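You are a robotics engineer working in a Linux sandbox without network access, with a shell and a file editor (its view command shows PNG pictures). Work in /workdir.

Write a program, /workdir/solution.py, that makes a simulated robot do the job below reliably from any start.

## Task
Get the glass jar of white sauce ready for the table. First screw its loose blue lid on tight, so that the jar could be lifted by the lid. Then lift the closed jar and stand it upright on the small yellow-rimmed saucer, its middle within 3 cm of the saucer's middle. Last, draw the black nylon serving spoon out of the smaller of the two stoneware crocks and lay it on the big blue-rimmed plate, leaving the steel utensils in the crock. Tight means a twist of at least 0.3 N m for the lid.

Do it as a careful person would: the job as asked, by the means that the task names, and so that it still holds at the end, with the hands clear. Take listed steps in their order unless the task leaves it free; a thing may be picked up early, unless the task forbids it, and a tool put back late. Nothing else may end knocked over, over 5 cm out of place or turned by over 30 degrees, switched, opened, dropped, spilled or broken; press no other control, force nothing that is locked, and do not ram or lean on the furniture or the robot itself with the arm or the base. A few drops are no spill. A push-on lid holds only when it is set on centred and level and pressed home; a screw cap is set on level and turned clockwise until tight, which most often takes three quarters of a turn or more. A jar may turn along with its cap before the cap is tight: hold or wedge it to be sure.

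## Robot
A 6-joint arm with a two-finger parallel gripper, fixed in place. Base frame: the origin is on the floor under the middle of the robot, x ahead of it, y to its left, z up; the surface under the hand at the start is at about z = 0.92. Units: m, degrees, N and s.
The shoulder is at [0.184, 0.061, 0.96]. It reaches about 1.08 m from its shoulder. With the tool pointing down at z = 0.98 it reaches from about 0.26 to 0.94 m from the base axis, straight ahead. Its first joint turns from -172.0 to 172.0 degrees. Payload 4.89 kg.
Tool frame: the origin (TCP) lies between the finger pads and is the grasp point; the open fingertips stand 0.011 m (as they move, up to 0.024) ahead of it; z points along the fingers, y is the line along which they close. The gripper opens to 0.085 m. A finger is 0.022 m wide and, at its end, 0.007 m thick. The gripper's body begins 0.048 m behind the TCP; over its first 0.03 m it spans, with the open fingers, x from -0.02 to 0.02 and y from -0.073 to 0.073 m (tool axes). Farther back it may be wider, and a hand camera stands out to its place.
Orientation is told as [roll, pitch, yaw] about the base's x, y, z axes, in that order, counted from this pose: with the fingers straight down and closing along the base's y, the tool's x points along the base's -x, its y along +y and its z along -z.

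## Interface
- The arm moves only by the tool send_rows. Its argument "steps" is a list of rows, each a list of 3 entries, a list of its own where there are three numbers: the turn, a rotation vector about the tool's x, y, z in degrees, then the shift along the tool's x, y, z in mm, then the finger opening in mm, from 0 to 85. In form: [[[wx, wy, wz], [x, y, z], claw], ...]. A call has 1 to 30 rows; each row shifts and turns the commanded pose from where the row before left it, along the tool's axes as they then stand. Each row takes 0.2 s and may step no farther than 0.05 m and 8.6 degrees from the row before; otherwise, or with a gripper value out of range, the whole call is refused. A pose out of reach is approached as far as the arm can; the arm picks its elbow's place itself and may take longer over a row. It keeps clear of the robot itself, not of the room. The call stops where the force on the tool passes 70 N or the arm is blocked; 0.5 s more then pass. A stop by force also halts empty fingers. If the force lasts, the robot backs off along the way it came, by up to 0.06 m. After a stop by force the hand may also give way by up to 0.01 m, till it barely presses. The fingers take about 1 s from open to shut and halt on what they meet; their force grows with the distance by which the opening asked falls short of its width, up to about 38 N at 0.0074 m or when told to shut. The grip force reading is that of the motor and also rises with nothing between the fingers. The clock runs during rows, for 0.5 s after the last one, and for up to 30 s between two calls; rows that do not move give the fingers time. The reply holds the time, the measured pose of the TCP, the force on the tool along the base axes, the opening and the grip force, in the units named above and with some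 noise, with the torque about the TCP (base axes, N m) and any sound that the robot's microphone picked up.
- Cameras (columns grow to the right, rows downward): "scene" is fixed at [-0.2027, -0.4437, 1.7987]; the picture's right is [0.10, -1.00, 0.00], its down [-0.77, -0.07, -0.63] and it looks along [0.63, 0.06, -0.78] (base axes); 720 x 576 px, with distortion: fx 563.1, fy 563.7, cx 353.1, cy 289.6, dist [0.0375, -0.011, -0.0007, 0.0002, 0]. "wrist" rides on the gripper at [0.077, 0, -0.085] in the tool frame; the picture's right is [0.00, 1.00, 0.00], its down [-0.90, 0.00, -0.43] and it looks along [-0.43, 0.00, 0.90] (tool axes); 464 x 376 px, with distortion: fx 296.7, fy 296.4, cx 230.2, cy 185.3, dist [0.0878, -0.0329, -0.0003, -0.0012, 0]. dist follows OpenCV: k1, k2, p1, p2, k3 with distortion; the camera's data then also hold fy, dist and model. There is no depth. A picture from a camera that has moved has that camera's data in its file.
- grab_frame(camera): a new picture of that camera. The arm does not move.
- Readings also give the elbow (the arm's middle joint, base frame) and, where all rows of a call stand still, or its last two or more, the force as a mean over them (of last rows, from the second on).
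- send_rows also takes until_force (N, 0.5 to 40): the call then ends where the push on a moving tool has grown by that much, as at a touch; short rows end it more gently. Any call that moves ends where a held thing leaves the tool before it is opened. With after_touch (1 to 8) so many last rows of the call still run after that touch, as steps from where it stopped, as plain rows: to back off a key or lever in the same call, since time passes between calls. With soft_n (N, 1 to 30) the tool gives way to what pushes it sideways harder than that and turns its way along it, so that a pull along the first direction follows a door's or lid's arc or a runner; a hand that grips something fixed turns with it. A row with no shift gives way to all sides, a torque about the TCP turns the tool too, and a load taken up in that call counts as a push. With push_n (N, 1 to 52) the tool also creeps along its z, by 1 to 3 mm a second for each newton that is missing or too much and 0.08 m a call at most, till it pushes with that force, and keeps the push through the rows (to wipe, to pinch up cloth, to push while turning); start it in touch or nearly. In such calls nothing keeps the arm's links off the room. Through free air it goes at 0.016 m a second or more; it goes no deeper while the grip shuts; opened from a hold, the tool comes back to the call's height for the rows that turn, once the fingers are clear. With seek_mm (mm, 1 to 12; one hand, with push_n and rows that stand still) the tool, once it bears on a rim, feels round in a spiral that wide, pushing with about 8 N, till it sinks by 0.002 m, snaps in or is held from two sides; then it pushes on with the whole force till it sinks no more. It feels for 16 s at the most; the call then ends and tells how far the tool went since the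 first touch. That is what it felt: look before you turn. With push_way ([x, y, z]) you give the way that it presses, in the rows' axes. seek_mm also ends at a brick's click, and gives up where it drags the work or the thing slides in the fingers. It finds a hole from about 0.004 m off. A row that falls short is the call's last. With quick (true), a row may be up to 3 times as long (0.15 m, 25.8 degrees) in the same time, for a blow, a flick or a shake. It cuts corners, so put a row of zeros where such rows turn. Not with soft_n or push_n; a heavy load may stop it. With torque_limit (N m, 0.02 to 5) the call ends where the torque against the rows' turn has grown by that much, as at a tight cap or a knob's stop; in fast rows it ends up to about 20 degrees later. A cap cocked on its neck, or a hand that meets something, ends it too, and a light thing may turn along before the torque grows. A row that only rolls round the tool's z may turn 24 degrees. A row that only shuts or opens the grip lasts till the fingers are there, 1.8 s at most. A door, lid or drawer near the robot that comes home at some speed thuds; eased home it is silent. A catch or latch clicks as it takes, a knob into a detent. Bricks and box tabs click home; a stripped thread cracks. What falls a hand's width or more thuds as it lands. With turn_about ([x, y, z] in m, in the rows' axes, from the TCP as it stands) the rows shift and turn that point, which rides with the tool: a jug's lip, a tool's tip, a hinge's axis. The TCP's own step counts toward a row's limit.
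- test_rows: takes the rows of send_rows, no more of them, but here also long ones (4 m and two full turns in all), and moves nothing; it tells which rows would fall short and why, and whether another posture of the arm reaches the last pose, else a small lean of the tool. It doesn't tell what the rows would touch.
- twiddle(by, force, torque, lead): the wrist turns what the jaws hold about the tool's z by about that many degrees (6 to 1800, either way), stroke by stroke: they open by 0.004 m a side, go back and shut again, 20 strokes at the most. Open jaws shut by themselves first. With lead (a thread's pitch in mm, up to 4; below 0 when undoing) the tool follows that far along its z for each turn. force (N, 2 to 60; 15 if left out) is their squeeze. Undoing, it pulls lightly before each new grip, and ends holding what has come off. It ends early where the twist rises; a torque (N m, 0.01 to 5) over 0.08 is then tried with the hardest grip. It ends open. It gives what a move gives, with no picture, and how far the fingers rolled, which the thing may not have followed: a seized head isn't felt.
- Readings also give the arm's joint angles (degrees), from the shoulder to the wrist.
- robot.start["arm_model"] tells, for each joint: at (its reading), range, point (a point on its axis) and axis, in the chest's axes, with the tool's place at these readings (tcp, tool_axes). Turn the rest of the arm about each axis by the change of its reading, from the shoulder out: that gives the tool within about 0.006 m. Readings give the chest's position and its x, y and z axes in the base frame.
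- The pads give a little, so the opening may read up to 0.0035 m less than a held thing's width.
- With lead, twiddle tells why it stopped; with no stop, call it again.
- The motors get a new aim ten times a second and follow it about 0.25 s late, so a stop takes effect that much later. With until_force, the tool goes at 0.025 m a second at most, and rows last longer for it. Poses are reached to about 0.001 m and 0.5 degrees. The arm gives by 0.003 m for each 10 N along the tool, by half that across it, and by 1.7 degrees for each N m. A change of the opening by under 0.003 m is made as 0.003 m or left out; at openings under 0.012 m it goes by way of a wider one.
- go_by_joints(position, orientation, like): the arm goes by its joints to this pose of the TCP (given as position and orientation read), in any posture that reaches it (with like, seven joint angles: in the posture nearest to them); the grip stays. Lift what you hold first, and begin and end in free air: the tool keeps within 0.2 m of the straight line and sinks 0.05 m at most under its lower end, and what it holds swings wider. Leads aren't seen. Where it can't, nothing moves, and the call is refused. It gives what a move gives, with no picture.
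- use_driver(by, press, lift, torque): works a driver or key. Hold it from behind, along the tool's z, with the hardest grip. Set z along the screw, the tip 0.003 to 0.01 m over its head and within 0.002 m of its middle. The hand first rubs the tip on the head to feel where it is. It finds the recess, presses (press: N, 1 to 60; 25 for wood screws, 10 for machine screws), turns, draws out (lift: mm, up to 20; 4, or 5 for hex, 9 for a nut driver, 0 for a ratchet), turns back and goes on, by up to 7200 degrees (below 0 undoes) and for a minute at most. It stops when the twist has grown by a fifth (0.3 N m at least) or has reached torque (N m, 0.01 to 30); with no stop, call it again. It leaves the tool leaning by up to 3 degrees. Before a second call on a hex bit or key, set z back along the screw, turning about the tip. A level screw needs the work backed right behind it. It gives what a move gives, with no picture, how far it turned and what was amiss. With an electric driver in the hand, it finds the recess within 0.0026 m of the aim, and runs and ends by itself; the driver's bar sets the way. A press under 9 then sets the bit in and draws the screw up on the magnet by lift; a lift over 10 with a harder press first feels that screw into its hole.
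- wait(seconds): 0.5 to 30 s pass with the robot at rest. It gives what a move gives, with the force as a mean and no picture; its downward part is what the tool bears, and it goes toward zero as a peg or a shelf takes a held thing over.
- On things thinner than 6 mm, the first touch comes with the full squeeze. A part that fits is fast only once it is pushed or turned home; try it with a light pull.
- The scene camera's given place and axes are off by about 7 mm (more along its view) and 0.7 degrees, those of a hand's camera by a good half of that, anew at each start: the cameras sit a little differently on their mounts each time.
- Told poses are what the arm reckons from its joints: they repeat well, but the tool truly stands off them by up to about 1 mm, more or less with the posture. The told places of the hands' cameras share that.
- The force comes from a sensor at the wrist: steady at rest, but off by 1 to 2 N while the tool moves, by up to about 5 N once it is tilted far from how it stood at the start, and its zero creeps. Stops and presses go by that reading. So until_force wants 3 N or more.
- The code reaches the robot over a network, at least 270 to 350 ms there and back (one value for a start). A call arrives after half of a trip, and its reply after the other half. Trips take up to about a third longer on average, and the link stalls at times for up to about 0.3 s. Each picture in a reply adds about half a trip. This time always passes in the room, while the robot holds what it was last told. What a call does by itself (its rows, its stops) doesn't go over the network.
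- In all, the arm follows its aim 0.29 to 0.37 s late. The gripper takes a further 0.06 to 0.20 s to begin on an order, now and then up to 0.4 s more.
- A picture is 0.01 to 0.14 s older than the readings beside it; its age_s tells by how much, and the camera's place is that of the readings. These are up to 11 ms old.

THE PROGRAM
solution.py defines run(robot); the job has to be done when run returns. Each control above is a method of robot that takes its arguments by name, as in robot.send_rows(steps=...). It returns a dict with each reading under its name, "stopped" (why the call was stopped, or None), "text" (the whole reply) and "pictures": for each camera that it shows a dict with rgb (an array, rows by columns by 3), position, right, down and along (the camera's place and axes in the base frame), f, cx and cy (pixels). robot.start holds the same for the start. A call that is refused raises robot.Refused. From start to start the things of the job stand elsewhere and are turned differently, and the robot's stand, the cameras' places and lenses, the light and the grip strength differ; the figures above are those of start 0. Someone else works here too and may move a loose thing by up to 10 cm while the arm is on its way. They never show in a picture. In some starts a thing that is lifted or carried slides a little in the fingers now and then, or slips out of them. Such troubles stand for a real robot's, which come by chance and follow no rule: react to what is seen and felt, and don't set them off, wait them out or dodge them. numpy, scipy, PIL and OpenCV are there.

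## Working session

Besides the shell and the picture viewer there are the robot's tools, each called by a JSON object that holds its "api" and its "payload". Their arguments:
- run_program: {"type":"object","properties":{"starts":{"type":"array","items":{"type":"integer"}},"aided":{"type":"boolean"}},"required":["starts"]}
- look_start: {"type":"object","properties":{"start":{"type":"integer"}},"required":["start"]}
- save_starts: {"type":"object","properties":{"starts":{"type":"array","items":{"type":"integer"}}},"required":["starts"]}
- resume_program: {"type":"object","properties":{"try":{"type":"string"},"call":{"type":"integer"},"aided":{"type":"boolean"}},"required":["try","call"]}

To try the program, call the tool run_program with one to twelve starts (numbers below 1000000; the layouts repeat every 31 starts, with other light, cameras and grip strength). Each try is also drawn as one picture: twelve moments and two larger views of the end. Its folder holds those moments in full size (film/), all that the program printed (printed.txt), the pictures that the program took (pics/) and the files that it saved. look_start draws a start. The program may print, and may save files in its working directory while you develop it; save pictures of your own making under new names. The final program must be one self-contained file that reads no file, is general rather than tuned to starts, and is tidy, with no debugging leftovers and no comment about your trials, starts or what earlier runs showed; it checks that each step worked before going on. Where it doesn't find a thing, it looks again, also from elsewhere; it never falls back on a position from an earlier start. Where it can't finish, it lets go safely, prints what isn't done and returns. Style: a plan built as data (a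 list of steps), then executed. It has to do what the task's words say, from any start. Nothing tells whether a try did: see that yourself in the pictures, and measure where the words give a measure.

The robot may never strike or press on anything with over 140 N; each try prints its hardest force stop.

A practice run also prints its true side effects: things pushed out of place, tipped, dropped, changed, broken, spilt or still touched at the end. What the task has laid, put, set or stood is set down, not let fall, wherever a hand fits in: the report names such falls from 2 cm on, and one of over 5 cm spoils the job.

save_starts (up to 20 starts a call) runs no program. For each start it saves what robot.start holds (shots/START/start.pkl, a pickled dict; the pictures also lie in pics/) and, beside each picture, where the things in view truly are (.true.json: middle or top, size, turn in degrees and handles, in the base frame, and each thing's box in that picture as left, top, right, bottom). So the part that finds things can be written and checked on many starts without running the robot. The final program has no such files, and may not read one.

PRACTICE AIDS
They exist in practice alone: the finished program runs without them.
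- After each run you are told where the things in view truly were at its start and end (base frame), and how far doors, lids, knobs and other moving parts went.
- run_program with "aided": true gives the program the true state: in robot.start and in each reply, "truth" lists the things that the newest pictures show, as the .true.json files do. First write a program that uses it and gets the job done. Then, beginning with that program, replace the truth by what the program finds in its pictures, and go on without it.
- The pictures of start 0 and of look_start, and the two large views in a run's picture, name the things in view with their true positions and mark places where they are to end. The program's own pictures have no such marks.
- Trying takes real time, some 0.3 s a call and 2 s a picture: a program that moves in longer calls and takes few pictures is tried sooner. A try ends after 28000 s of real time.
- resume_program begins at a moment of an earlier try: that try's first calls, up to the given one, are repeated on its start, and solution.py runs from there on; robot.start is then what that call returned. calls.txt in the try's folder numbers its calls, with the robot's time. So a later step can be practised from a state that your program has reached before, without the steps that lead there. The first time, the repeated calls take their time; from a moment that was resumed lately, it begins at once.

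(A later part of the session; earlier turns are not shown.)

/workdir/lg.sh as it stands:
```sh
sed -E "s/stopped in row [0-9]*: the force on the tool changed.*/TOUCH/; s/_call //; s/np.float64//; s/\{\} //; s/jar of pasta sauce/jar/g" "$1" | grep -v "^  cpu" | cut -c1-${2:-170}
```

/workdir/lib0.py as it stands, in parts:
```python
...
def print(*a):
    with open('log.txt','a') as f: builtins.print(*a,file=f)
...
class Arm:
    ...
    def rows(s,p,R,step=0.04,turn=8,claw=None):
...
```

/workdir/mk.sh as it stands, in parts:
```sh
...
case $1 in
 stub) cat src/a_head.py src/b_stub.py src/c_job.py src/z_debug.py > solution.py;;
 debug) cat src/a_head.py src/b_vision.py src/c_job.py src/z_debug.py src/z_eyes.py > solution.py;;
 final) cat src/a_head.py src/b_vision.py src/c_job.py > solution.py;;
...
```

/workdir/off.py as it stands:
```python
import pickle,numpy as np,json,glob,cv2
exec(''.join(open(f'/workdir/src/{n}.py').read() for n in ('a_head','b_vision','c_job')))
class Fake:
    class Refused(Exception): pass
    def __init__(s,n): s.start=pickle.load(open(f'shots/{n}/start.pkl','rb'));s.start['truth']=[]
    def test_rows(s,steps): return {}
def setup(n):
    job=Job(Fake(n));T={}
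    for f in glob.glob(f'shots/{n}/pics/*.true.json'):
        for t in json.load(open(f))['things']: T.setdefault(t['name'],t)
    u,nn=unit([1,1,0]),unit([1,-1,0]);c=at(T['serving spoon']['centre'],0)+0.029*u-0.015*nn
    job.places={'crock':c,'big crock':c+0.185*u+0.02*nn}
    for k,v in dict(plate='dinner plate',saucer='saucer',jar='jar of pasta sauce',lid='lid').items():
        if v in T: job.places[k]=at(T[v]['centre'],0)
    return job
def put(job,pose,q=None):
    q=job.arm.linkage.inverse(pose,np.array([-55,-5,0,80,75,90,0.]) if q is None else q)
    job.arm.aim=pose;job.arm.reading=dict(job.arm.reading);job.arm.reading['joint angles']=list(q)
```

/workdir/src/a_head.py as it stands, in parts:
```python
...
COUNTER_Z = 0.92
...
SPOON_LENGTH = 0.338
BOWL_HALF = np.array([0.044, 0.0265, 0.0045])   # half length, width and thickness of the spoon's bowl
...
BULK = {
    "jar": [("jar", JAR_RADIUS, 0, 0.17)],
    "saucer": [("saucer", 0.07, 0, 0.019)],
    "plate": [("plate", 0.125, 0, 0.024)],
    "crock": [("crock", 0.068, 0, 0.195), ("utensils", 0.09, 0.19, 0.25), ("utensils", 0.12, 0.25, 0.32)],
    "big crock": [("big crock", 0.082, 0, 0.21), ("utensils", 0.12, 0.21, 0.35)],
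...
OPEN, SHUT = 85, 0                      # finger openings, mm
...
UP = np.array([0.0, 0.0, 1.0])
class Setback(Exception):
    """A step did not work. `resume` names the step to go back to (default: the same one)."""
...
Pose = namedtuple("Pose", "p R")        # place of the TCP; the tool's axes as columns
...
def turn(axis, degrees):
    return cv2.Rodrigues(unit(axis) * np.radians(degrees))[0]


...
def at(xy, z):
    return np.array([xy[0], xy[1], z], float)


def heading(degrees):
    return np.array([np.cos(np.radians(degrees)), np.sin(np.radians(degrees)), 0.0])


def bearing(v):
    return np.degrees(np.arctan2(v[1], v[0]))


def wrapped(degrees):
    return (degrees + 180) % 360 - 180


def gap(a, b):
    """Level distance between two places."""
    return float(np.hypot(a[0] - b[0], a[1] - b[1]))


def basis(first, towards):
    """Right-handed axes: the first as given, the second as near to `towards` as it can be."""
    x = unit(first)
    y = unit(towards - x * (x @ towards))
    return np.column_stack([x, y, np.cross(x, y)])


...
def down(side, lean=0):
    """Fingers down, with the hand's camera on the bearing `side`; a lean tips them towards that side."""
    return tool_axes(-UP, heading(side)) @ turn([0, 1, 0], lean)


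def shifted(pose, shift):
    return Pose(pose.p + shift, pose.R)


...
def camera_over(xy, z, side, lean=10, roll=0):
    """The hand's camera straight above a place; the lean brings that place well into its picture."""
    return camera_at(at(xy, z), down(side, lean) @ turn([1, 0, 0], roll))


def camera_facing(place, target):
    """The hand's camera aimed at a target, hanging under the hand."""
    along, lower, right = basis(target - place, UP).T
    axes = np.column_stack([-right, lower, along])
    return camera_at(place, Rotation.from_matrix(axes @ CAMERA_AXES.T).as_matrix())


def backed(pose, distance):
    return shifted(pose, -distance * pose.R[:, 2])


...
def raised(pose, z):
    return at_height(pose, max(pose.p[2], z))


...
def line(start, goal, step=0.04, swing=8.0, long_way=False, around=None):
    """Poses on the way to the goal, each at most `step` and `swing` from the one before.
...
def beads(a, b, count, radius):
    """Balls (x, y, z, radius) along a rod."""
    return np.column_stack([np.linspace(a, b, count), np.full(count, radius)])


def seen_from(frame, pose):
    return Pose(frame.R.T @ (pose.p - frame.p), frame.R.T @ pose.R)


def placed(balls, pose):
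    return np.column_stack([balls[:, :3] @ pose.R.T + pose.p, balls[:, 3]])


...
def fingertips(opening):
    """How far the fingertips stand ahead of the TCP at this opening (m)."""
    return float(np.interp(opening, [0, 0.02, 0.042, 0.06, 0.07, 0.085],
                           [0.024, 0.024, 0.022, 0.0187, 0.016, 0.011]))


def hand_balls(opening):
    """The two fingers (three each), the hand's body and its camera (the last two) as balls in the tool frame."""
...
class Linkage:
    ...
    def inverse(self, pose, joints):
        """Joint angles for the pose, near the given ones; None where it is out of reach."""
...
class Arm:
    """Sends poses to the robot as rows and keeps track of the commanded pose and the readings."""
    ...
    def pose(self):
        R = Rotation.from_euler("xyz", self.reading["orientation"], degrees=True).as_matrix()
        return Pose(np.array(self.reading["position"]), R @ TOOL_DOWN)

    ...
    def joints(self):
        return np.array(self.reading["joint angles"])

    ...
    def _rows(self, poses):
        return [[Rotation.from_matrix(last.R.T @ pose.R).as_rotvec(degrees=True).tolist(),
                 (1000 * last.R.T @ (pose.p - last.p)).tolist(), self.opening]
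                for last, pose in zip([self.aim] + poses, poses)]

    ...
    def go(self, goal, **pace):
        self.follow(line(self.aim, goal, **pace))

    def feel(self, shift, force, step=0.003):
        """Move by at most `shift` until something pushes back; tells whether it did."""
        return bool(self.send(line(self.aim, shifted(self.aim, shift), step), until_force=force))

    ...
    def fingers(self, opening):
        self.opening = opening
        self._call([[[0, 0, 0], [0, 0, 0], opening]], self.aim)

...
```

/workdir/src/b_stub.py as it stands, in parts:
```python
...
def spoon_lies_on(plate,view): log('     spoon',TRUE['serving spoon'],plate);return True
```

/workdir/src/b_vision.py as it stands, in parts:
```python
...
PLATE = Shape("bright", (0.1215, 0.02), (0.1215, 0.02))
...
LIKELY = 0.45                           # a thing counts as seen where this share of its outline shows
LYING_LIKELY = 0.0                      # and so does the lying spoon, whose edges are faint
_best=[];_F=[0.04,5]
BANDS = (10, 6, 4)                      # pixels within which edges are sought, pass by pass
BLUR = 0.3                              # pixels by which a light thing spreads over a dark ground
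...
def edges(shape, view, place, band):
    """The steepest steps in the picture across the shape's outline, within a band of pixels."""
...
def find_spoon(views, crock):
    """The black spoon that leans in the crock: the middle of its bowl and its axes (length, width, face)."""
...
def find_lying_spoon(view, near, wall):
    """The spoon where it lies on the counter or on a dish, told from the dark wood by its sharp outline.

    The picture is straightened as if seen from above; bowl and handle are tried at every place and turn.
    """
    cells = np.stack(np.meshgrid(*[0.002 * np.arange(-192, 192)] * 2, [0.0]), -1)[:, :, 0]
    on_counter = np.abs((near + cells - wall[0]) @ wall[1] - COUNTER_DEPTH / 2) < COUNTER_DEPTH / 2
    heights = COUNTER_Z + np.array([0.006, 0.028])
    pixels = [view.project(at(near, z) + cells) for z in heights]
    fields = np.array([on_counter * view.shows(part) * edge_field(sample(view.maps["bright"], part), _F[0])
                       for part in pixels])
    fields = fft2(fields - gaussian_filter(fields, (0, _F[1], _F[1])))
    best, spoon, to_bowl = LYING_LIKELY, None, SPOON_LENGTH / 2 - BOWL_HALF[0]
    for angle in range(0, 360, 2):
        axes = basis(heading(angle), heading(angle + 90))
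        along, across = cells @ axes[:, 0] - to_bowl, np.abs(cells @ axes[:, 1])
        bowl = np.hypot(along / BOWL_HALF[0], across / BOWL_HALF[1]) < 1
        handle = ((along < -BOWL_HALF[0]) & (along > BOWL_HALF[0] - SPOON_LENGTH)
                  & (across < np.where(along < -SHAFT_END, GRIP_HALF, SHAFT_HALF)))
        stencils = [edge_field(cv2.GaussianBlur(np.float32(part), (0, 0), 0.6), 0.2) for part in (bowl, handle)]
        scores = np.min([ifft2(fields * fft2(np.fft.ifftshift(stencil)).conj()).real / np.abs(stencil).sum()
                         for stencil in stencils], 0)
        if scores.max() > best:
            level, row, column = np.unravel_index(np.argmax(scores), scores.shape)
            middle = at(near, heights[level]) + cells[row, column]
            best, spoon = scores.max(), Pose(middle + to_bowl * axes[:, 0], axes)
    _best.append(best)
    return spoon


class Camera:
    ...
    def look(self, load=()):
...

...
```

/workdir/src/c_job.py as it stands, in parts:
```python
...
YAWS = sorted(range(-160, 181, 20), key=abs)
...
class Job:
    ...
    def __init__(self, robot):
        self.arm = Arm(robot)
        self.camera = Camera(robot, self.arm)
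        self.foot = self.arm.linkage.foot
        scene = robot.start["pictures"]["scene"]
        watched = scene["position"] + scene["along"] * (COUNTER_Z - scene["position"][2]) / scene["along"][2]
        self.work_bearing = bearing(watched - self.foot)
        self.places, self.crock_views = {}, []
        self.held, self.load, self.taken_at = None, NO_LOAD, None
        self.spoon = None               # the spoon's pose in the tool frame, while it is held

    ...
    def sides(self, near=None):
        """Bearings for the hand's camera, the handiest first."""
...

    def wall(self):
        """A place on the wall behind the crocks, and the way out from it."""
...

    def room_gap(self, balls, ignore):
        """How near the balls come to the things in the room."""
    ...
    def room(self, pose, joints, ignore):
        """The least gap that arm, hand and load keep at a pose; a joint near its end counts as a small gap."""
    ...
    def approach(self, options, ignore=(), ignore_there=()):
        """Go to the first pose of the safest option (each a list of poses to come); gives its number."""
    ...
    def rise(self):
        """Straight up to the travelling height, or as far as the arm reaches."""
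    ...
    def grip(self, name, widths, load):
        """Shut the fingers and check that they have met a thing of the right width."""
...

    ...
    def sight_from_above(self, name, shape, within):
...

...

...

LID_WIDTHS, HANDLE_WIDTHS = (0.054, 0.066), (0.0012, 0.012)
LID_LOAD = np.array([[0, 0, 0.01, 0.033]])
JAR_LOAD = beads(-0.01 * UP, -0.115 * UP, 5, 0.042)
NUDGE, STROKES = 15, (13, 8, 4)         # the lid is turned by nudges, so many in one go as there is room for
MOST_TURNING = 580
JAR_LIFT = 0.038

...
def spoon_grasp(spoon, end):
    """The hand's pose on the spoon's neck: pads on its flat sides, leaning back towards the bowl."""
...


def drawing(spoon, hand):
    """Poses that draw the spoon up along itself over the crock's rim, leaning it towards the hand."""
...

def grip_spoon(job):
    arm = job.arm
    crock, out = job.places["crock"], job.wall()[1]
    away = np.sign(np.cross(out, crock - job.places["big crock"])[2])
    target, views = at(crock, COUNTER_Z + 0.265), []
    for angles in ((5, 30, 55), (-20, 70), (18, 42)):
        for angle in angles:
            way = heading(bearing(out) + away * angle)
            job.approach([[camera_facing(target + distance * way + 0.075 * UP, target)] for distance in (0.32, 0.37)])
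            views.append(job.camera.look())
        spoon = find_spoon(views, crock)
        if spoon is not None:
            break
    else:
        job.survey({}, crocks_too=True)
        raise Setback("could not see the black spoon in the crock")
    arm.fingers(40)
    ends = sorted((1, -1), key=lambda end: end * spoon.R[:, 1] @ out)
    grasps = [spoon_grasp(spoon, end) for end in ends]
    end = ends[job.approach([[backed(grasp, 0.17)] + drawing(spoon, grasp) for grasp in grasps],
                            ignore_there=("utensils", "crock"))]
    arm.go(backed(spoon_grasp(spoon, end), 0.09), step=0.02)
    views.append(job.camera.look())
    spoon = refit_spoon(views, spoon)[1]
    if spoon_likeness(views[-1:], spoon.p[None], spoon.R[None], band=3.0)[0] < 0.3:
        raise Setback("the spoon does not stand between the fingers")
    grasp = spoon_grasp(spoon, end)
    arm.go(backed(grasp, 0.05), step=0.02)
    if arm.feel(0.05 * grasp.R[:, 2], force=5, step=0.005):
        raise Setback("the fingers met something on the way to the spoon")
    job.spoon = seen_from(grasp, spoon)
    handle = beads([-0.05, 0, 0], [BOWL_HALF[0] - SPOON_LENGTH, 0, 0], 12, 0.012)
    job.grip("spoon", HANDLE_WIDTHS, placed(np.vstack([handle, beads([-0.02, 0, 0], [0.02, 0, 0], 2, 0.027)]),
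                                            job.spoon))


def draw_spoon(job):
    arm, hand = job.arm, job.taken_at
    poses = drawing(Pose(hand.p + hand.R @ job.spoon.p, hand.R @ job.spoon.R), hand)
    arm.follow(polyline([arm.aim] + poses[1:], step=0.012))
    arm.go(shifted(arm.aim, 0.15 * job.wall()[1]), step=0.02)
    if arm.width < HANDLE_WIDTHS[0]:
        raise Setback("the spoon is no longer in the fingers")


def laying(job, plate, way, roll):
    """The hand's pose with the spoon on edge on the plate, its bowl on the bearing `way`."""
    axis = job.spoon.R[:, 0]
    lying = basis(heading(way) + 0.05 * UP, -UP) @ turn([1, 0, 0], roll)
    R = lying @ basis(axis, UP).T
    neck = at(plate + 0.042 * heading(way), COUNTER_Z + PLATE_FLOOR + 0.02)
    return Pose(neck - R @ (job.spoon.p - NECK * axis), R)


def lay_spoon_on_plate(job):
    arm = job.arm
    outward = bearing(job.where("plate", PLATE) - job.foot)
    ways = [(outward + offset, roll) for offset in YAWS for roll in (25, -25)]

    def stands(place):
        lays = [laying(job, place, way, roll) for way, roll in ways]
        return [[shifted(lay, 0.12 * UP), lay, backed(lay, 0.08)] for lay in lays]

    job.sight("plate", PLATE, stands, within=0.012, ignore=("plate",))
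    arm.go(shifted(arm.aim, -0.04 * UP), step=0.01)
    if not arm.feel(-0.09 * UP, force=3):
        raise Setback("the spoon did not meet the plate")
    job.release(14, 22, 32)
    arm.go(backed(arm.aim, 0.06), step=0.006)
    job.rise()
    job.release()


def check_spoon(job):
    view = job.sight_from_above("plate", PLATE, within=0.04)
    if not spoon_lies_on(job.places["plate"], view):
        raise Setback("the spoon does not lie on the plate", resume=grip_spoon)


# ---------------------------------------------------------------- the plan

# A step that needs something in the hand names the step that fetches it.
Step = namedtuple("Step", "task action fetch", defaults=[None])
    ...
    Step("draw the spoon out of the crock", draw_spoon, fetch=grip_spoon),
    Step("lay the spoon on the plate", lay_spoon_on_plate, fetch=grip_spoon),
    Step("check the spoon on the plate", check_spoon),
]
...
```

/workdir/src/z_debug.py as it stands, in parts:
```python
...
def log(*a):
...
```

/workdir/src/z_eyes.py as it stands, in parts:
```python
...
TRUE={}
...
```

View /workdir/v/a.png

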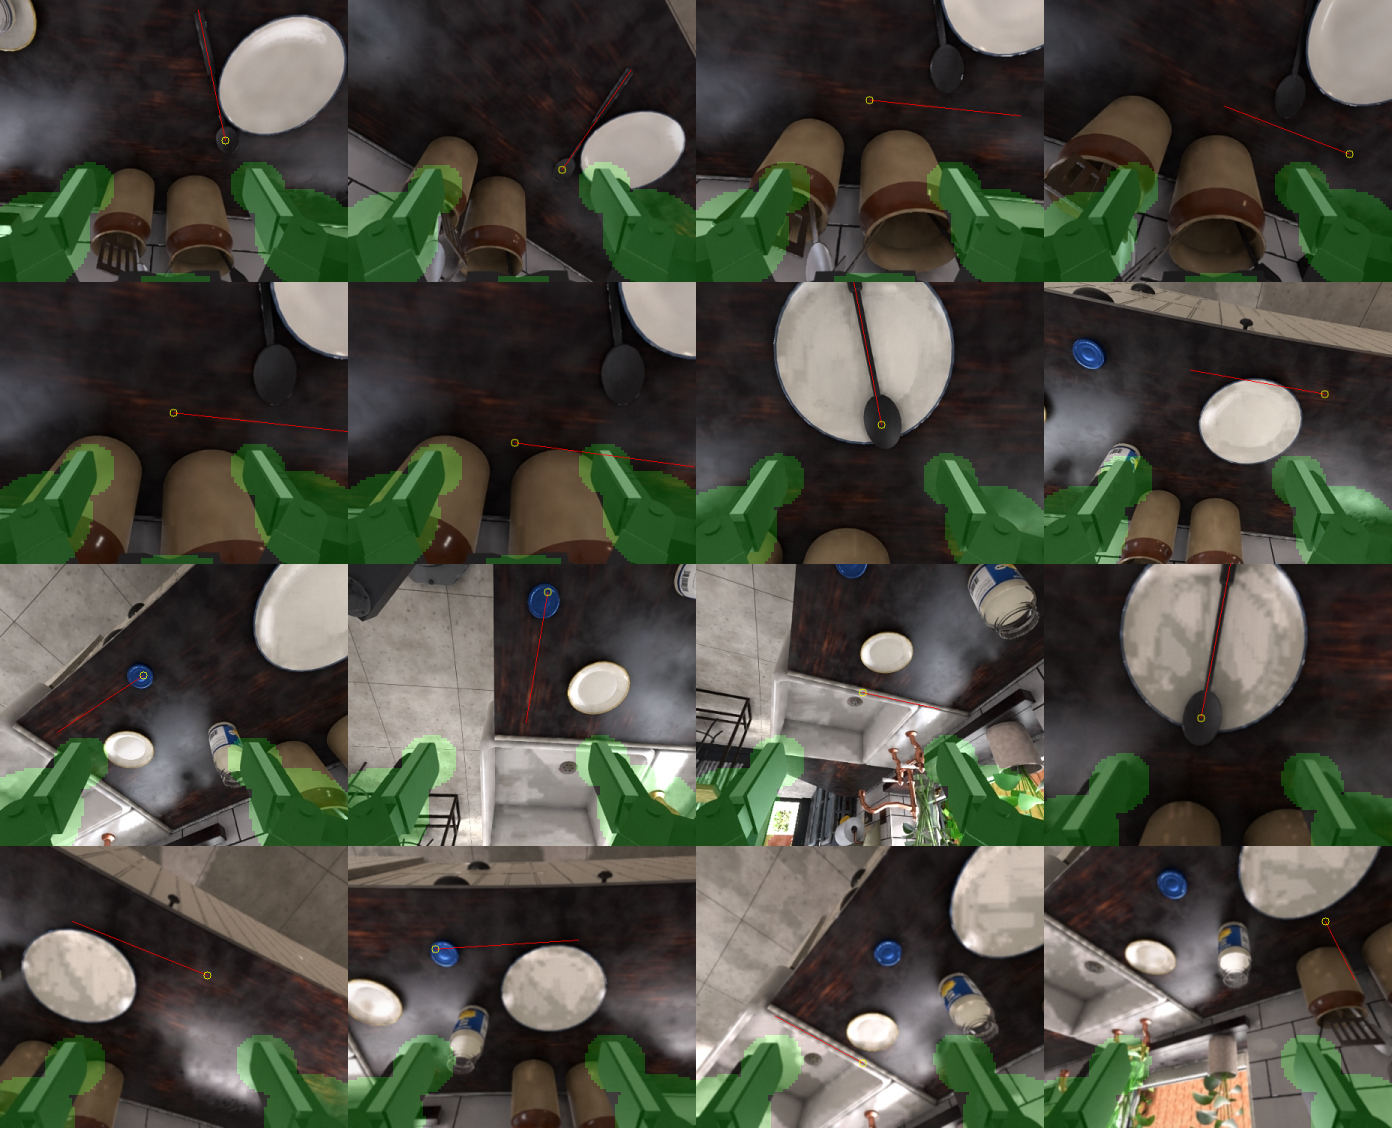

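```bash
cd /workdir && python3 - <<'E'
s=open('src/b_vision.py').read()
s=s.replace("_F[0])","0.08)").replace("(0, _F[1], _F[1])","(0, 5, 5)").replace("_best=[];_F=[0.04,5]\n","").replace("    _best.append(best)\n    return spoon\n","    return best, spoon\n")
s=s.replace("best, spoon, to_bowl = LYING_LIKELY, None,","best, spoon, to_bowl = -np.inf, None,")
s=s.replace("LYING_LIKELY = 0.0                      # and so does the lying spoon, whose edges are faint","LYING_LIKELY = 0.18                     # the lying spoon's faint outline has to match by this much")
s=s.replace('''    The picture is straightened as if seen from above; bowl and handle are tried at every place and turn.
''','''    The picture is straightened as if seen from above; bowl and handle are tried at every place and turn.
    Gives the best match and its pose.
''')
open('src/b_vision.py','w').write(s)

s=open('src/c_job.py').read()
s=s.replace("LID_WIDTHS, HANDLE_WIDTHS = (0.054, 0.066), (0.0012, 0.012)","LID_WIDTHS, HANDLE_WIDTHS = (0.054, 0.066), (0.0012, 0.02)")
s=s.replace('''JAR_LOAD = beads(-0.01 * UP, -0.115 * UP, 5, 0.042)
''','''JAR_LOAD = beads(-0.01 * UP, -0.115 * UP, 5, 0.042)
SPOON_LOAD = np.vstack([beads([-0.02, 0, 0], [0.02, 0, 0], 2, 0.027),
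                        beads([-0.05, 0, 0], [BOWL_HALF[0] - SPOON_LENGTH, 0, 0], 12, 0.012)])
''')
s=s.replace('''        for angle in angles:
            way = heading(bearing(out) + away * angle)
            job.approach([[camera_facing(target + distance * way + 0.075 * UP, target)] for distance in (0.32, 0.37)])
            views.append(job.camera.look())
        spoon = find_spoon(views, crock)
        if spoon is not None:
            break
    else:
''','''        for angle in angles:
            way = heading(bearing(out) + away * angle)
            with suppress(Setback):
                job.approach([[camera_facing(target + far * way + 0.075 * UP, target)] for far in (0.32, 0.37)])
                views.append(job.camera.look())
        spoon = find_spoon(views, crock) if len(views) > 1 else None
        if spoon is not None:
            break
        if job.spoon is not None:
            raise Setback("the spoon is no longer in the crock", resume=pick_up_fallen_spoon)
    else:
''')
s=s.replace('''    handle = beads([-0.05, 0, 0], [BOWL_HALF[0] - SPOON_LENGTH, 0, 0], 12, 0.012)
    job.grip("spoon", HANDLE_WIDTHS, placed(np.vstack([handle, beads([-0.02, 0, 0], [0.02, 0, 0], 2, 0.027)]),
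                                            job.spoon))
''','''    job.grip("spoon", HANDLE_WIDTHS, placed(SPOON_LOAD, job.spoon))
''')
s=s.replace('''        raise Setback("the spoon is no longer in the fingers")

''','''        raise Setback("the spoon is no longer in the fingers")


def look_for_lying_spoon(job, near, height):
    job.approach([[camera_over(near + short * heading(side), COUNTER_Z + height, side, lean)]
                  for short, lean in ((0.1, 0), (0.25, -10)) for side in job.sides()])
    return find_lying_spoon(job.camera.look(), near, job.wall())


def along_spoon(spoon, from_bowl):
    """The place on the counter under the spoon's handle, so far from the middle of its bowl."""
    return at(spoon.p - from_bowl * spoon.R[:, 0], 0)


def pick_up_fallen_spoon(job):
    """A spoon that has slipped out of the fingers lies flat somewhere: take it from above, by its edges."""
    if job.held:
        return
    arm, plate, before_crock = job.arm, job.places["plate"], job.places["crock"] + 0.22 * job.wall()[1]
    for near in ((before_crock + plate) / 2, plate, before_crock, (before_crock + job.places["saucer"]) / 2):
        guess = look_for_lying_spoon(job, near, 0.46)[1]
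        score, spoon = look_for_lying_spoon(job, along_spoon(guess, 0.12), 0.39)
        if score > LYING_LIKELY:
            break
    else:
        raise Setback("could not find the spoon", resume=grip_spoon)
    arm.fingers(36)
    grasp_z = COUNTER_Z + fingertips(0) + 0.001
    grasps = [Pose(at(along_spoon(spoon, from_bowl), grasp_z), down(bearing(end * spoon.R[:, 0])))
              for from_bowl in (0.1, 0.07, 0.14, 0.2, 0.24) for end in (1, -1)]
    on_plate = gap(along_spoon(spoon, 0.1), plate) < BULK["plate"][0][1]
    job.approach([[shifted(grasp, 0.05 * UP), grasp] for grasp in grasps], ignore=("plate",) * on_plate)
    if arm.feel(-0.056 * UP, force=4):
        arm.go(shifted(arm.pose, 0.003 * UP))
    job.spoon = seen_from(arm.pose, Pose(at(spoon.p, max(spoon.p[2], arm.pose.p[2] - 0.02)), spoon.R))
    job.grip("spoon", HANDLE_WIDTHS, placed(SPOON_LOAD, job.spoon))
    job.rise()

''')
s=s.replace('''    """The hand's pose with the spoon on edge on the plate, its bowl on the bearing `way`."""''','''    """The hand's pose with the spoon on the plate, its bowl on the bearing `way`."""''')
s=s.replace('''    ways = [(outward + offset, roll) for offset in YAWS for roll in (25, -25)]
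''','''    on_edge = abs(job.spoon.R[1, 2]) > 0.7
    ways = [(outward + offset, roll) for offset in YAWS for roll in ((25, -25) if on_edge else (0,))]
''')
s=s.replace('''    view = job.sight_from_above("plate", PLATE, within=0.04)
    if not spoon_lies_on(job.places["plate"], view):
        raise Setback("the spoon does not lie on the plate", resume=grip_spoon)
''','''    score, spoon = look_for_lying_spoon(job, job.places["plate"], 0.39)
    if score < LYING_LIKELY or gap(along_spoon(spoon, 0.12), job.places["plate"]) > 0.08:
        raise Setback("the spoon does not lie on the plate", resume=pick_up_fallen_spoon)
''')
s=s.replace('''    Step("lay the spoon on the plate", lay_spoon_on_plate, fetch=grip_spoon),
''','''    Step("have the spoon in the hand", pick_up_fallen_spoon),
    Step("lay the spoon on the plate", lay_spoon_on_plate, fetch=pick_up_fallen_spoon),
''')
s=s.replace('''        self.spoon = None               # the spoon's pose in the tool frame, while it is held''','''        self.spoon = None               # the spoon's pose in the tool frame, once it has been taken''')
s=s.replace('''    job.spoon = seen_from(grasp, spoon)
    job.grip("spoon", HANDLE_WIDTHS, placed(SPOON_LOAD, job.spoon))
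''','''    hold_spoon(job, seen_from(grasp, spoon))
''')
s=s.replace('''    job.spoon = seen_from(arm.pose, Pose(at(spoon.p, max(spoon.p[2], arm.pose.p[2] - 0.02)), spoon.R))
    job.grip("spoon", HANDLE_WIDTHS, placed(SPOON_LOAD, job.spoon))
''','''    hold_spoon(job, seen_from(arm.pose, raised(spoon, arm.pose.p[2] - 0.02)))
''')
s=s.replace('''def grip_spoon(job):
''','''def hold_spoon(job, in_hand):
    job.grip("spoon", HANDLE_WIDTHS, placed(SPOON_LOAD, in_hand))
    job.spoon = in_hand


def grip_spoon(job):
''')
open('src/c_job.py','w').write(s)

s=open('src/z_eyes.py').read()
s+='''_fl=find_lying_spoon
def find_lying_spoon(*a):
    r=_fl(*a);t=TRUE.get('serving spoon');m=along_spoon(r[1],0.125)
    log('      lying %.2f'%r[0],m[:2].round(3),round(r[1].p[2],3),round(bearing(r[1].R[:,0])),'' if t is None else 'err %.0f %.0f'%(1000*gap(m,t['centre']),wrapped(bearing(r[1].R[:,0])-t['yaw'])),t and t['centre']);return r
'''
open('src/z_eyes.py','w').write(s)
open('src/z_drop.py','w').write('''
# ---- development only: do just the spoon, and open the fingers somewhere on the way
_rng=np.random.default_rng()
_drop=[True]
_send=Arm.send
def _send2(self,poses,**o):
    st=[f.function for f in _inspect.stack()]
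    if _drop[0] and self.opening==SHUT and len(poses)>5 and not o and (('draw_spoon' in st and _rng.random()<0.2) or 'lay_spoon_on_plate' in st):
        _drop[0]=False;k=_rng.integers(3,min(len(poses),30));rows=self._rows(poses[:min(k+3,30)])
        for r in rows[k-2:]: r[2]=20
        self.reading=self.robot.send_rows(steps=rows);self.aim=self.pose;log('FORCED DROP',st[2:4],k,len(poses))
        raise Setback('forced drop')
    return _send(self,poses,**o)
Arm.send=_send2
PLAN=[PLAN[0],PLAN[1]]+PLAN[-5:]
''')
s=open('mk.sh').read()
s=s.replace(" stub) cat src/a_head.py src/b_stub.py src/c_job.py src/z_debug.py > solution.py;;"," drop) cat src/a_head.py src/b_vision.py src/c_job.py src/z_debug.py src/z_eyes.py src/z_drop.py > solution.py;;")
open('mk.sh','w').write(s)
E
./mk.sh drop
```

```text
(no output)
```

{"api": "run_program", "payload": {"starts": [43,44,45,46,47,48], "aided": true}}

```text
start 43: the program ran to its end; ended at 210 s after 145 calls; force stops 0; side effects: none; picture: runs/025_start43/film.png
truly, at the start (base frame, m): jar of pasta sauce middle [0.293, -0.381, 0.999], turned -48.0 degrees; saucer middle [0.185, -0.697, 0.929], turned -56.0 degrees; serving spoon middle [0.649, -0.661, 1.077], turned -130.0 degrees; dinner plate middle [0.537, -0.257, 0.932], turned -87.0 degrees; lid middle [0.243, -0.498, 0.927], turned 135.0 degrees; slotted turner middle [0.635, -0.611, 1.073], turned 117.0 degrees
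truly, at the end (base frame, m): jar of pasta sauce middle [0.293, -0.381, 0.999], turned -48.0 degrees; saucer middle [0.185, -0.697, 0.929], turned -56.0 degrees; serving spoon middle [0.496, -0.693, 0.924], turned -44.0 degrees; dinner plate middle [0.537, -0.257, 0.932], turned -87.0 degrees; slotted turner middle [0.635, -0.611, 1.074], turned 114.0 degrees; serving spoon middle [0.682, -0.618, 1.064], turned 0.0 degrees; small stoneware crock middle [0.659, -0.631, 1.016], turned 135.0 degrees; slotted turner middle [0.777, -0.544, 1.092], turned -151.0 degrees; lid middle [0.243, -0.498, 0.927], turned 135.0 degrees; geranium pot middle [0.431, -1.035, 1.183], turned 135.0 degrees; big stoneware crock middle [0.805, -0.515, 1.023], turned 135.0 degrees; poppy mug middle [0.684, -0.662, 1.473], turned -135.0 degrees; blind cord pull middle [0.509, -0.884, 1.462], turned to 0.0 degrees (shut -1.0, open 40.0); spatula middle [0.82, -0.484, 1.069], turned 29.0 degrees
truly, parts that move: blind cord pull turns from -1 (shut) to 40 (open) degrees: 0 at the start, 0 to 0 on the way, 0 at the end
draw the spoon out of the crock: forced drop
take hold of the black spoon: the spoon is no longer in the crock
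lay the spoon on the plate: there is no clear way for the arm
lay the spoon on the plate: there is no clear way for the arm
lay the spoon on the plate: there is no clear way for the arm
lay the spoon on the plate: there is no clear way for the arm
Not done: have the spoon in the hand; lay the spoon on the plate; check the spoon on the plate.

start 44: the program ran to its end; ended at 245 s after 138 calls; force stops 0; side effects: nylon spoon was dropped, not set down; serving spoon was let fall 30 cm into its place; picture: runs/025_start44/film.png
truly, at the start (base frame, m): jar of pasta sauce middle [0.462, -0.537, 0.999], turned 6.0 degrees; saucer middle [0.313, -0.619, 0.929], turned -43.0 degrees; serving spoon middle [0.685, -0.626, 1.077], turned -130.0 degrees; dinner plate middle [0.631, -0.255, 0.932], turned 44.0 degrees; lid middle [0.265, -0.371, 0.927], turned 135.0 degrees
truly, at the end (base frame, m): jar of pasta sauce middle [0.462, -0.537, 0.999], turned 6.0 degrees; saucer middle [0.312, -0.62, 0.929], turned -44.0 degrees; serving spoon middle [0.502, -0.626, 0.924], turned 150.0 degrees; dinner plate middle [0.631, -0.255, 0.932], turned 44.0 degrees; slotted turner middle [0.67, -0.575, 1.074], turned 115.0 degrees; serving spoon middle [0.718, -0.585, 1.064], turned -1.0 degrees; small stoneware crock middle [0.694, -0.595, 1.016], turned 135.0 degrees; poppy mug middle [0.719, -0.626, 1.473], turned -135.0 degrees; lid middle [0.265, -0.371, 0.927], turned 135.0 degrees; slotted turner middle [0.814, -0.512, 1.092], turned -149.0 degrees; geranium pot middle [0.467, -0.999, 1.183], turned 135.0 degrees
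draw the spoon out of the crock: forced drop
take hold of the black spoon: the spoon is no longer in the crock
have the spoon in the hand: there is no clear way for the arm
have the spoon in the hand: there is no clear way for the arm
have the spoon in the hand: there is no clear way for the arm
have the spoon in the hand: there is no clear way for the arm
Not done: have the spoon in the hand; lay the spoon on the plate; check the spoon on the plate.

start 45: the program ran to its end; ended at 188 s after 138 calls; force stops 0; side effects: nylon spoon was dropped, not set down; serving spoon was let fall 10 cm into its place; picture: runs/025_start45/film.png
truly, at the start (base frame, m): jar of pasta sauce middle [0.383, -0.59, 0.999], turned 59.0 degrees; saucer middle [0.056, -0.633, 0.929], turned 130.0 degrees; serving spoon middle [0.649, -0.661, 1.077], turned -130.0 degrees; dinner plate middle [0.524, -0.284, 0.932], turned 13.0 degrees; lid middle [0.115, -0.522, 0.927], turned 135.0 degrees
truly, at the end (base frame, m): jar of pasta sauce middle [0.383, -0.59, 0.999], turned 59.0 degrees; saucer middle [0.056, -0.633, 0.929], turned 130.0 degrees; serving spoon middle [0.639, -0.656, 1.08], turned -149.0 degrees; dinner plate middle [0.524, -0.284, 0.932], turned 13.0 degrees; poppy mug middle [0.684, -0.662, 1.473], turned -135.0 degrees; slotted turner middle [0.634, -0.609, 1.075], turned 114.0 degrees; serving spoon middle [0.682, -0.62, 1.064], turned -1.0 degrees; small stoneware crock middle [0.659, -0.631, 1.016], turned 135.0 degrees; poppy mug middle [0.789, -0.556, 1.473], turned -133.0 degrees
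truly, parts that move: sink-side top drawer slides from 0 (shut) to 420 (open) mm: 0 at the start, 0 to 0 on the way, 0 at the end
draw the spoon out of the crock: forced drop
take hold of the black spoon: there is no clear way for the arm
take hold of the black spoon: there is no clear way for the arm
take hold of the black spoon: there is no clear way for the arm
take hold of the black spoon: there is no clear way for the arm
Not done: take hold of the black spoon; draw the spoon out of the crock; have the spoon in the hand; lay the spoon on the plate; check the spoon on the plate.

start 46: the program ran to its end; ended at 190 s after 108 calls; force stops 0; side effects: none; picture: runs/025_start46/film.png
truly, at the start (base frame, m): jar of pasta sauce middle [0.439, -0.388, 0.999], turned -130.0 degrees; saucer middle [0.086, -0.614, 0.929], turned -162.0 degrees; serving spoon middle [0.579, -0.661, 1.077], turned -130.0 degrees; dinner plate middle [0.532, -0.204, 0.932], turned 135.0 degrees; lid middle [0.214, -0.352, 0.927], turned 135.0 degrees
truly, at the end (base frame, m): jar of pasta sauce middle [0.439, -0.388, 0.999], turned -130.0 degrees; saucer middle [0.086, -0.614, 0.929], turned -162.0 degrees; serving spoon middle [0.497, -0.194, 0.948], turned -24.0 degrees; dinner plate middle [0.523, -0.199, 0.932], turned 140.0 degrees; spatula middle [0.749, -0.484, 1.069], turned 29.0 degrees; slotted turner middle [0.707, -0.545, 1.092], turned -150.0 degrees; big stoneware crock middle [0.734, -0.515, 1.023], turned 135.0 degrees; slotted turner middle [0.565, -0.611, 1.073], turned 115.0 degrees; serving spoon middle [0.612, -0.619, 1.064], turned -1.0 degrees
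truly, parts that move: sink-side top drawer slides from 0 (shut) to 420 (open) mm: 0 at the start, 0 to 0 on the way, 0 at the end
lay the spoon on the plate: forced drop
lay the spoon on the plate: the held thing slipped out of the fingers
Done: the closed jar stands on the saucer and the black spoon lies on the plate.

start 47: the program ran to its end; ended at 195 s after 112 calls; force stops 0; side effects: none; picture: runs/025_start47/film.png
truly, at the start (base frame, m): jar of pasta sauce middle [0.48, -0.53, 0.999], turned -120.0 degrees; saucer middle [0.226, -0.679, 0.929], turned 14.0 degrees; serving spoon middle [0.649, -0.661, 1.077], turned -130.0 degrees; dinner plate middle [0.594, -0.212, 0.932], turned 135.0 degrees; lid middle [0.276, -0.361, 0.927], turned 135.0 degrees
truly, at the end (base frame, m): jar of pasta sauce middle [0.48, -0.53, 0.999], turned -120.0 degrees; saucer middle [0.226, -0.679, 0.929], turned 14.0 degrees; serving spoon middle [0.554, -0.213, 0.947], turned -2.0 degrees; dinner plate middle [0.594, -0.212, 0.932], turned 135.0 degrees; spatula middle [0.82, -0.484, 1.069], turned 29.0 degrees; slotted turner middle [0.778, -0.547, 1.092], turned -150.0 degrees; big stoneware crock middle [0.805, -0.515, 1.023], turned 135.0 degrees; slotted turner middle [0.636, -0.611, 1.073], turned 116.0 degrees; serving spoon middle [0.683, -0.621, 1.064], turned -2.0 degrees; poppy mug middle [0.789, -0.556, 1.473], turned -133.0 degrees
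truly, parts that move: sink-side top drawer slides from 0 (shut) to 420 (open) mm: 0 at the start, 0 to 0 on the way, 0 at the end; blind cord pull turns from -1 (shut) to 40 (open) degrees: 0 at the start, 0 to 0 on the way, 0 at the end
draw the spoon out of the crock: forced drop
check the spoon on the plate: the spoon does not lie on the plate
Done: the closed jar stands on the saucer and the black spoon lies on the plate.

start 48: the program ran to its end; ended at 161 s after 94 calls; force stops 0; side effects: none; picture: runs/025_start48/film.png
truly, at the start (base frame, m): jar of pasta sauce middle [0.269, -0.463, 0.999], turned -136.0 degrees; saucer middle [0.243, -0.724, 0.929], turned -150.0 degrees; serving spoon middle [0.614, -0.626, 1.077], turned -130.0 degrees; dinner plate middle [0.585, -0.151, 0.932], turned 135.0 degrees; lid middle [0.267, -0.299, 0.927], turned 135.0 degrees
truly, at the end (base frame, m): jar of pasta sauce middle [0.269, -0.463, 0.999], turned -136.0 degrees; saucer middle [0.243, -0.724, 0.929], turned -150.0 degrees; serving spoon middle [0.556, -0.142, 0.948], turned -16.0 degrees; dinner plate middle [0.585, -0.151, 0.932], turned 135.0 degrees; spatula middle [0.785, -0.449, 1.069], turned 29.0 degrees; slotted turner middle [0.742, -0.509, 1.091], turned -151.0 degrees; lid middle [0.267, -0.299, 0.927], turned 135.0 degrees
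truly, parts that move: sink-side top drawer slides from 0 (shut) to 420 (open) mm: 0 at the start, 0 to 0 on the way, 0 at the end; blind cord pull turns from -1 (shut) to 40 (open) degrees: 0 at the start, 0 to 0 on the way, 0 at the end
lay the spoon on the plate: forced drop
Done: the closed jar stands on the saucer and the black spoon lies on the plate.
```

```bash
cd /workdir && for s in 43 44 45 46 47 48; do echo == $s; ./lg.sh runs/025_start$s/log.txt 150 | sed -n '/FORCED/,$p' | grep -E "FORCED|SETBACK|lying|spoon 0|until_force|PLATE|moved serving|leant|STEP" | awk '!s[$0]++' | head -24; done
```

```text
== 43
FORCED DROP ['go', 'draw_spoon'] 5 8
SETBACK Setback('forced drop')
STEP take hold of the black spoon
     moved serving spoon [0.649, -0.661, 1.077] [0.501, -0.687, 0.924] -44.0 0
      spoon 0.38 [ 0.619 -0.558  1.201] [-0.39  0.55  0.74] [-0.67  0.38 -0.64]
      spoon 0.30 [ 0.751 -0.597  1.189] [0.55 0.16 0.82] [ 0.79  0.21 -0.58]
      spoon 0.34 [ 0.701 -0.581  1.206] [0.42 0.26 0.87] [-0.23  0.96 -0.17]
SETBACK Setback('the spoon is no longer in the crock')
STEP have the spoon in the hand
  look ['look_for_lying_spoon', 'pick_up_fallen_spoon', 'g']
      lying 0.12 [ 0.604 -0.37 ] 0.926 44 err 333 88 [0.501, -0.687, 0.924]
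      lying 0.13 [ 0.656 -0.221] 0.926 114 err 491 158 [0.501, -0.687, 0.924]
      lying 0.13 [ 0.641 -0.218] 0.948 -74 err 489 -30 [0.501, -0.687, 0.924]
      lying 0.14 [ 0.65  -0.315] 0.948 48 err 401 92 [0.501, -0.687, 0.924]
      lying 0.21 [ 0.503 -0.691] 0.926 -44 err 4 -0 [0.501, -0.687, 0.924]
      lying 0.26 [ 0.485 -0.684] 0.948 -44 err 16 -0 [0.501, -0.687, 0.924]
    {'until_force': 4} 19 t 166.9 p [0.4743, -0.6718, 0.9427] F [-0.2, -1.8, 1.4] Tz 0.01 w 0.036 0.2 j7 -23.9 TOUCH
STEP lay the spoon on the plate
SETBACK Setback('there is no clear way for the arm')
    {'until_force': 5} 30 t 194.3 p [0.4746, -0.6723, 1.0405] F [-1.0, -0.3, 0.4] Tz 0.01 w 0.0099 41.6 j7 -23.9
    {'until_force': 5} 30 t 201.3 p [0.4743, -0.6714, 0.9505] F [-0.1, -0.7, -0.2] Tz 0.01 w 0.0099 41.8 j7 -23.9
    {'until_force': 5} 11 t 203.0 p [0.4743, -0.6716, 0.946] F [-0.6, -1.0, 0.3] Tz -0.01 w 0.0099 42.3 j7 -24.0 TOUCH
== 44
FORCED DROP ['go', 'draw_spoon'] 3 8
SETBACK Setback('forced drop')
STEP take hold of the black spoon
     moved serving spoon [0.685, -0.626, 1.077] [0.502, -0.626, 0.924] 150.0 0
      spoon 0.36 [ 0.631 -0.519  1.185] [-0.44  0.29  0.85] [0.78 0.6  0.19]
      spoon 0.32 [ 0.641 -0.513  1.185] [-0.37  0.35  0.86] [0.82 0.56 0.13]
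      spoon 0.34 [ 0.764 -0.543  1.196] [0.35 0.32 0.88] [ 0.93 -0.06 -0.35]
SETBACK Setback('the spoon is no longer in the crock')
STEP have the spoon in the hand
  look ['look_for_lying_spoon', 'pick_up_fallen_spoon', 'g']
      lying 0.14 [ 0.625 -0.377] 0.948 166 err 278 16 [0.502, -0.626, 0.924]
      lying 0.15 [ 0.774 -0.403] 0.948 178 err 352 28 [0.502, -0.626, 0.924]
      lying 0.14 [ 0.63  -0.042] 0.948 -136 err 598 74 [0.502, -0.626, 0.924]
      lying 0.12 [ 0.618 -0.055] 0.926 -132 err 582 78 [0.502, -0.626, 0.924]
      lying 0.14 [ 0.809 -0.399] 0.926 178 err 382 28 [0.502, -0.626, 0.924]
      lying 0.15 [ 0.764 -0.405] 0.948 180 err 343 30 [0.502, -0.626, 0.924]
      lying 0.35 [ 0.5   -0.624] 0.926 150 err 3 0 [0.502, -0.626, 0.924]
      lying 0.31 [ 0.501 -0.625] 0.926 150 err 1 0 [0.502, -0.626, 0.924]
SETBACK Setback('there is no clear way for the arm')
      lying 0.13 [ 0.871 -0.405] 0.926 180 err 431 30 [0.502, -0.626, 0.924]
      lying 0.14 [ 1.018 -0.407] 0.926 -140 err 561 70 [0.502, -0.626, 0.924]
      lying 0.14 [ 0.804 -0.358] 0.948 152 err 404 2 [0.502, -0.626, 0.924]
      lying 0.15 [ 1.013 -0.381] 0.948 -138 err 567 72 [0.502, -0.626, 0.924]
      lying 0.16 [ 0.559 -0.657] 0.926 150 err 65 0 [0.502, -0.626, 0.924]
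== 45
FORCED DROP ['draw_spoon', 'g'] 15 24
SETBACK Setback('forced drop')
STEP take hold of the black spoon
     moved serving spoon [0.649, -0.661, 1.077] [0.639, -0.656, 1.08] -149.0 76
      spoon 0.97 [ 0.59  -0.691  1.193] [-0.41 -0.22  0.89] [0.41 0.82 0.4 ]
      spoon 0.61 [ 0.601 -0.71   1.187] [-0.22 -0.56  0.8 ] [ 0.96 -0.    0.26]
      spoon 0.97 [ 0.59  -0.691  1.193] [-0.41 -0.23  0.88] [0.4  0.83 0.4 ]
SETBACK Setback('there is no clear way for the arm')
      spoon 0.96 [ 0.59  -0.691  1.193] [-0.4  -0.24  0.88] [0.38 0.83 0.4 ]
      spoon 0.60 [ 0.597 -0.702  1.188] [-0.28 -0.47  0.84] [ 0.95 -0.02  0.31]
      spoon 0.96 [ 0.59  -0.691  1.192] [-0.4  -0.23  0.88] [0.39 0.83 0.4 ]
      spoon 0.96 [ 0.591 -0.691  1.193] [-0.4  -0.24  0.89] [0.38 0.84 0.39]
      spoon 0.96 [ 0.591 -0.691  1.193] [-0.4  -0.23  0.89] [0.38 0.84 0.39]
      spoon 0.96 [ 0.59  -0.691  1.193] [-0.4  -0.22  0.89] [0.38 0.84 0.38]
      spoon 0.96 [ 0.59  -0.691  1.192] [-0.41 -0.23  0.88] [0.38 0.84 0.39]
== 46
FORCED DROP ['approach', '_ap2'] 24 35
SETBACK Setback('forced drop')
STEP lay the spoon on the plate
SETBACK Setback('the held thing slipped out of the fingers')
STEP have the spoon in the hand
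     moved serving spoon [0.579, -0.661, 1.077] [0.549, -0.207, 0.948] -137.0 180
  look ['look_for_lying_spoon', 'pick_up_fallen_spoon', 'g']
      lying 0.18 [ 0.546 -0.211] 0.926 -136 err 6 1 [0.549, -0.207, 0.948]
      lying 0.31 [ 0.542 -0.217] 0.926 -136 err 12 1 [0.549, -0.207, 0.948]
    {'until_force': 4} 19 t 140.5 p [0.524, -0.2341, 0.9498] F [0.1, 0.1, 0.8] Tz 0.01 w 0.036 0.1 j7 -85.9 TOUCH
     moved serving spoon [0.549, -0.207, 0.948] [0.494, -0.194, 1.075] -24.0 172
      locate PLATE 0.72 [ 0.522  -0.2018] err [-1.  -2.8]
    {'until_force': 3} 30 t 174.6 p [0.5272, -0.2079, 0.9739] F [0.3, 0.2, -0.6] Tz -0.01 w 0.0095 27.7 j7 164.5 TOUCH
STEP check the spoon on the plate
     moved serving spoon [0.494, -0.194, 1.075] [0.497, -0.194, 0.948] -24.0 180
  look ['look_for_lying_spoon', 'check_spoon', 'g']
      lying 0.30 [ 0.5   -0.196] 0.948 -24 err 4 0 [0.497, -0.194, 0.948]
== 47
FORCED DROP ['draw_spoon', 'g'] 3 24
SETBACK Setback('forced drop')
STEP draw the spoon out of the crock
STEP have the spoon in the hand
STEP lay the spoon on the plate
     moved serving spoon [0.649, -0.661, 1.077] [0.56, -0.124, 1.042] -65.0 65
      locate PLATE 0.61 [ 0.5906 -0.2131] err [-3.4 -1.1]
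    {'until_force': 3} 30 t 105.8 p [0.6107, -0.2491, 0.984] F [0.4, 0.8, 0.8] Tz 0.05 w 0.008 29.7 j7 -2.5 TOUCH
STEP check the spoon on the plate
     moved serving spoon [0.56, -0.124, 1.042] [0.556, -0.126, 0.944] -57.0 5
  look ['look_for_lying_spoon', 'check_spoon', 'g']
      lying 0.20 [ 0.561 -0.129] 0.926 -58 err 6 -1 [0.556, -0.126, 0.944]
SETBACK Setback('the spoon does not lie on the plate')
  look ['look_for_lying_spoon', 'pick_up_fallen_spoon', 'g']
      lying 0.12 [ 0.561 -0.124] 0.926 -58 err 6 -1 [0.556, -0.126, 0.944]
      lying 0.20 [ 0.562 -0.133] 0.926 -58 err 9 -1 [0.556, -0.126, 0.944]
    {'until_force': 4} 19 t 147.0 p [0.5758, -0.1542, 0.9503] F [-0.2, -0.3, 0.8] Tz 0.0 w 0.0364 0.0 j7 -152.5 TOUCH
     moved serving spoon [0.556, -0.126, 0.944] [0.554, -0.213, 1.076] -2.0 2
      locate PLATE 0.71 [ 0.5936 -0.2132] err [-0.4 -1.2]
    {'until_force': 3} 30 t 179.7 p [0.5879, -0.2135, 0.9591] F [-0.8, 0.5, 1.0] Tz 0.01 w 0.0095 30.4 j7 146.2 TOUCH
     moved serving spoon [0.554, -0.213, 1.076] [0.554, -0.213, 0.947] -2.0 1
      lying 0.34 [ 0.558 -0.211] 0.948 -2 err 4 0 [0.554, -0.213, 0.947]
== 48
FORCED DROP ['approach', '_ap2'] 24 37
SETBACK Setback('forced drop')
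STEP have the spoon in the hand
     moved serving spoon [0.614, -0.626, 1.077] [0.567, -0.355, 0.924] -46.0 0
  look ['look_for_lying_spoon', 'pick_up_fallen_spoon', 'g']
      lying 0.23 [ 0.551 -0.34 ] 0.948 -46 err 22 0 [0.567, -0.355, 0.924]
      lying 0.25 [ 0.565 -0.353] 0.926 -46 err 3 0 [0.567, -0.355, 0.924]
    {'until_force': 4} 19 t 124.1 p [0.5817, -0.3714, 0.9432] F [-0.4, 0.1, 0.7] Tz 0.0 w 0.0365 0.3 j7 -1.6 TOUCH
STEP lay the spoon on the plate
     moved serving spoon [0.567, -0.355, 0.924] [0.556, -0.142, 1.065] -16.0 2
      locate PLATE 0.73 [ 0.582  -0.1506] err [-3.   0.4]
    {'until_force': 3} 30 t 145.2 p [0.576, -0.1479, 0.9723] F [-0.5, 0.0, -0.4] Tz -0.02 w 0.0101 39.4 j7 -15.0 TOUCH
STEP check the spoon on the plate
     moved serving spoon [0.556, -0.142, 1.065] [0.556, -0.142, 0.948] -16.0 0
  look ['look_for_lying_spoon', 'check_spoon', 'g']
      lying 0.30 [ 0.568 -0.145] 0.926 -16 err 12 0 [0.556, -0.142, 0.948]
```

```bash
cd /workdir && cat > t16.py <<'E'
from off import *
job=setup(14);job.arm.opening=40
spoon=Pose(np.array([0.59,-0.691,1.193]),basis([-0.41,-0.22,0.89],np.array([0.41,0.82,0.4])))
out=job.wall()[1];crock=job.places['crock'];t=at(crock,COUNTER_Z+0.265)
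put(job,camera_facing(t+0.32*heading(bearing(out)+55)+0.075*UP,t),np.array([-55,5,0,100,130,90,-40.]));print(job.arm.joints.round())
for end in (1,-1):
    g=spoon_grasp(spoon,end);q=job.arm.joints
    for pose in line(job.arm.aim,backed(g,0.17)): q=q if q is None else job.arm.linkage.inverse(pose,q)
    for pose in [backed(g,0.17)]+drawing(spoon,g):
        j=job.arm.linkage.inverse(pose,q if q is not None else job.arm.joints)
        hb=placed(hand_balls(0.04),pose)
        print(end,pose.p.round(3),pose.R[:,2].round(2),None if j is None else (j.round(0),[round(job.room(pose,j,ig),3) for ig in ((),('utensils','crock'))]),[round(job.room_gap(b[None],('utensils','crock')),2) for b in hb[5:]])
        if j is not None:q=j
E
python3 t16.py | sed 's/np.float64//g'; grep -c "test_rows says no" runs/025_start45/log.txt; ls runs/025_start45/pics | tail -6
```

```text
[-84.  26.   0.  53.  82.  39. -86.]
1 [ 0.509 -0.823  1.178] [ 0.57  0.8  -0.19] None [(-0.05), (-0.04), (-0.05), (-0.07), (-0.05), (-0.04)]
1 [ 0.607 -0.687  1.146] [ 0.57  0.8  -0.19] None [(-0.01), (0.01), (-0.01), (-0.02), (-0.0), (0.0)]
1 [ 0.583 -0.7    1.199] [ 0.57  0.8  -0.19] None [(-0.0), (0.01), (-0.0), (-0.02), (0.0), (0.01)]
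1 [ 0.552 -0.726  1.243] [ 0.56  0.82 -0.09] None [(-0.01), (0.01), (-0.01), (-0.02), (-0.0), (0.01)]
1 [ 0.516 -0.768  1.275] [0.53 0.85 0.05] None [(-0.02), (-0.0), (-0.02), (-0.04), (-0.01), (-0.0)]
1 [ 0.477 -0.819  1.294] [0.49 0.85 0.18] None [(-0.04), (-0.02), (-0.04), (-0.06), (-0.02), (-0.02)]
-1 [ 0.631 -0.58   1.294] [-0.1  -0.55 -0.83] (array([-47.,  45.,   0.,  14.,  81., 117.,  74.]), [(0.003), (0.003)]) [(0.05), (0.0), (0.02), (0.03), (0.03), (0.04)]
-1 [ 0.613 -0.673  1.153] [-0.1  -0.55 -0.83] (array([-53.,  45.,   0.,  37., 107., 114.,  69.]), [(-0.053), (0.035)]) [(0.12), (0.07), (0.08), (0.03), (0.06), (0.1)]
-1 [ 0.589 -0.686  1.205] [-0.1  -0.55 -0.83] (array([-55.,  46.,   0.,  28.,  99., 114.,  67.]), [(-0.043), (-0.018)]) [(0.12), (0.07), (0.02), (-0.02), (0.1), (0.1)]
-1 [ 0.573 -0.685  1.262] [-0.16 -0.61 -0.77] (array([-54.,  46.,   0.,  21.,  95., 119.,  66.]), [(-0.031), (-0.031)]) [(0.07), (0.02), (-0.03), (-0.01), (0.07), (0.05)]
-1 [ 0.567 -0.667  1.323] [-0.24 -0.69 -0.68] (array([-52.,  48.,   0.,  13.,  91., 128.,  67.]), [(-0.021), (-0.021)]) [(0.03), (-0.02), (-0.01), (0.01), (0.03), (0.01)]
-1 [ 0.57  -0.635  1.382] [-0.31 -0.75 -0.58] None [(0.05), (0.0), (0.02), (0.04), (0.02), (0.03)]
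34
152_wrist.json
152_wrist.png
155_wrist.json
155_wrist.png
159_wrist.json
159_wrist.png
```

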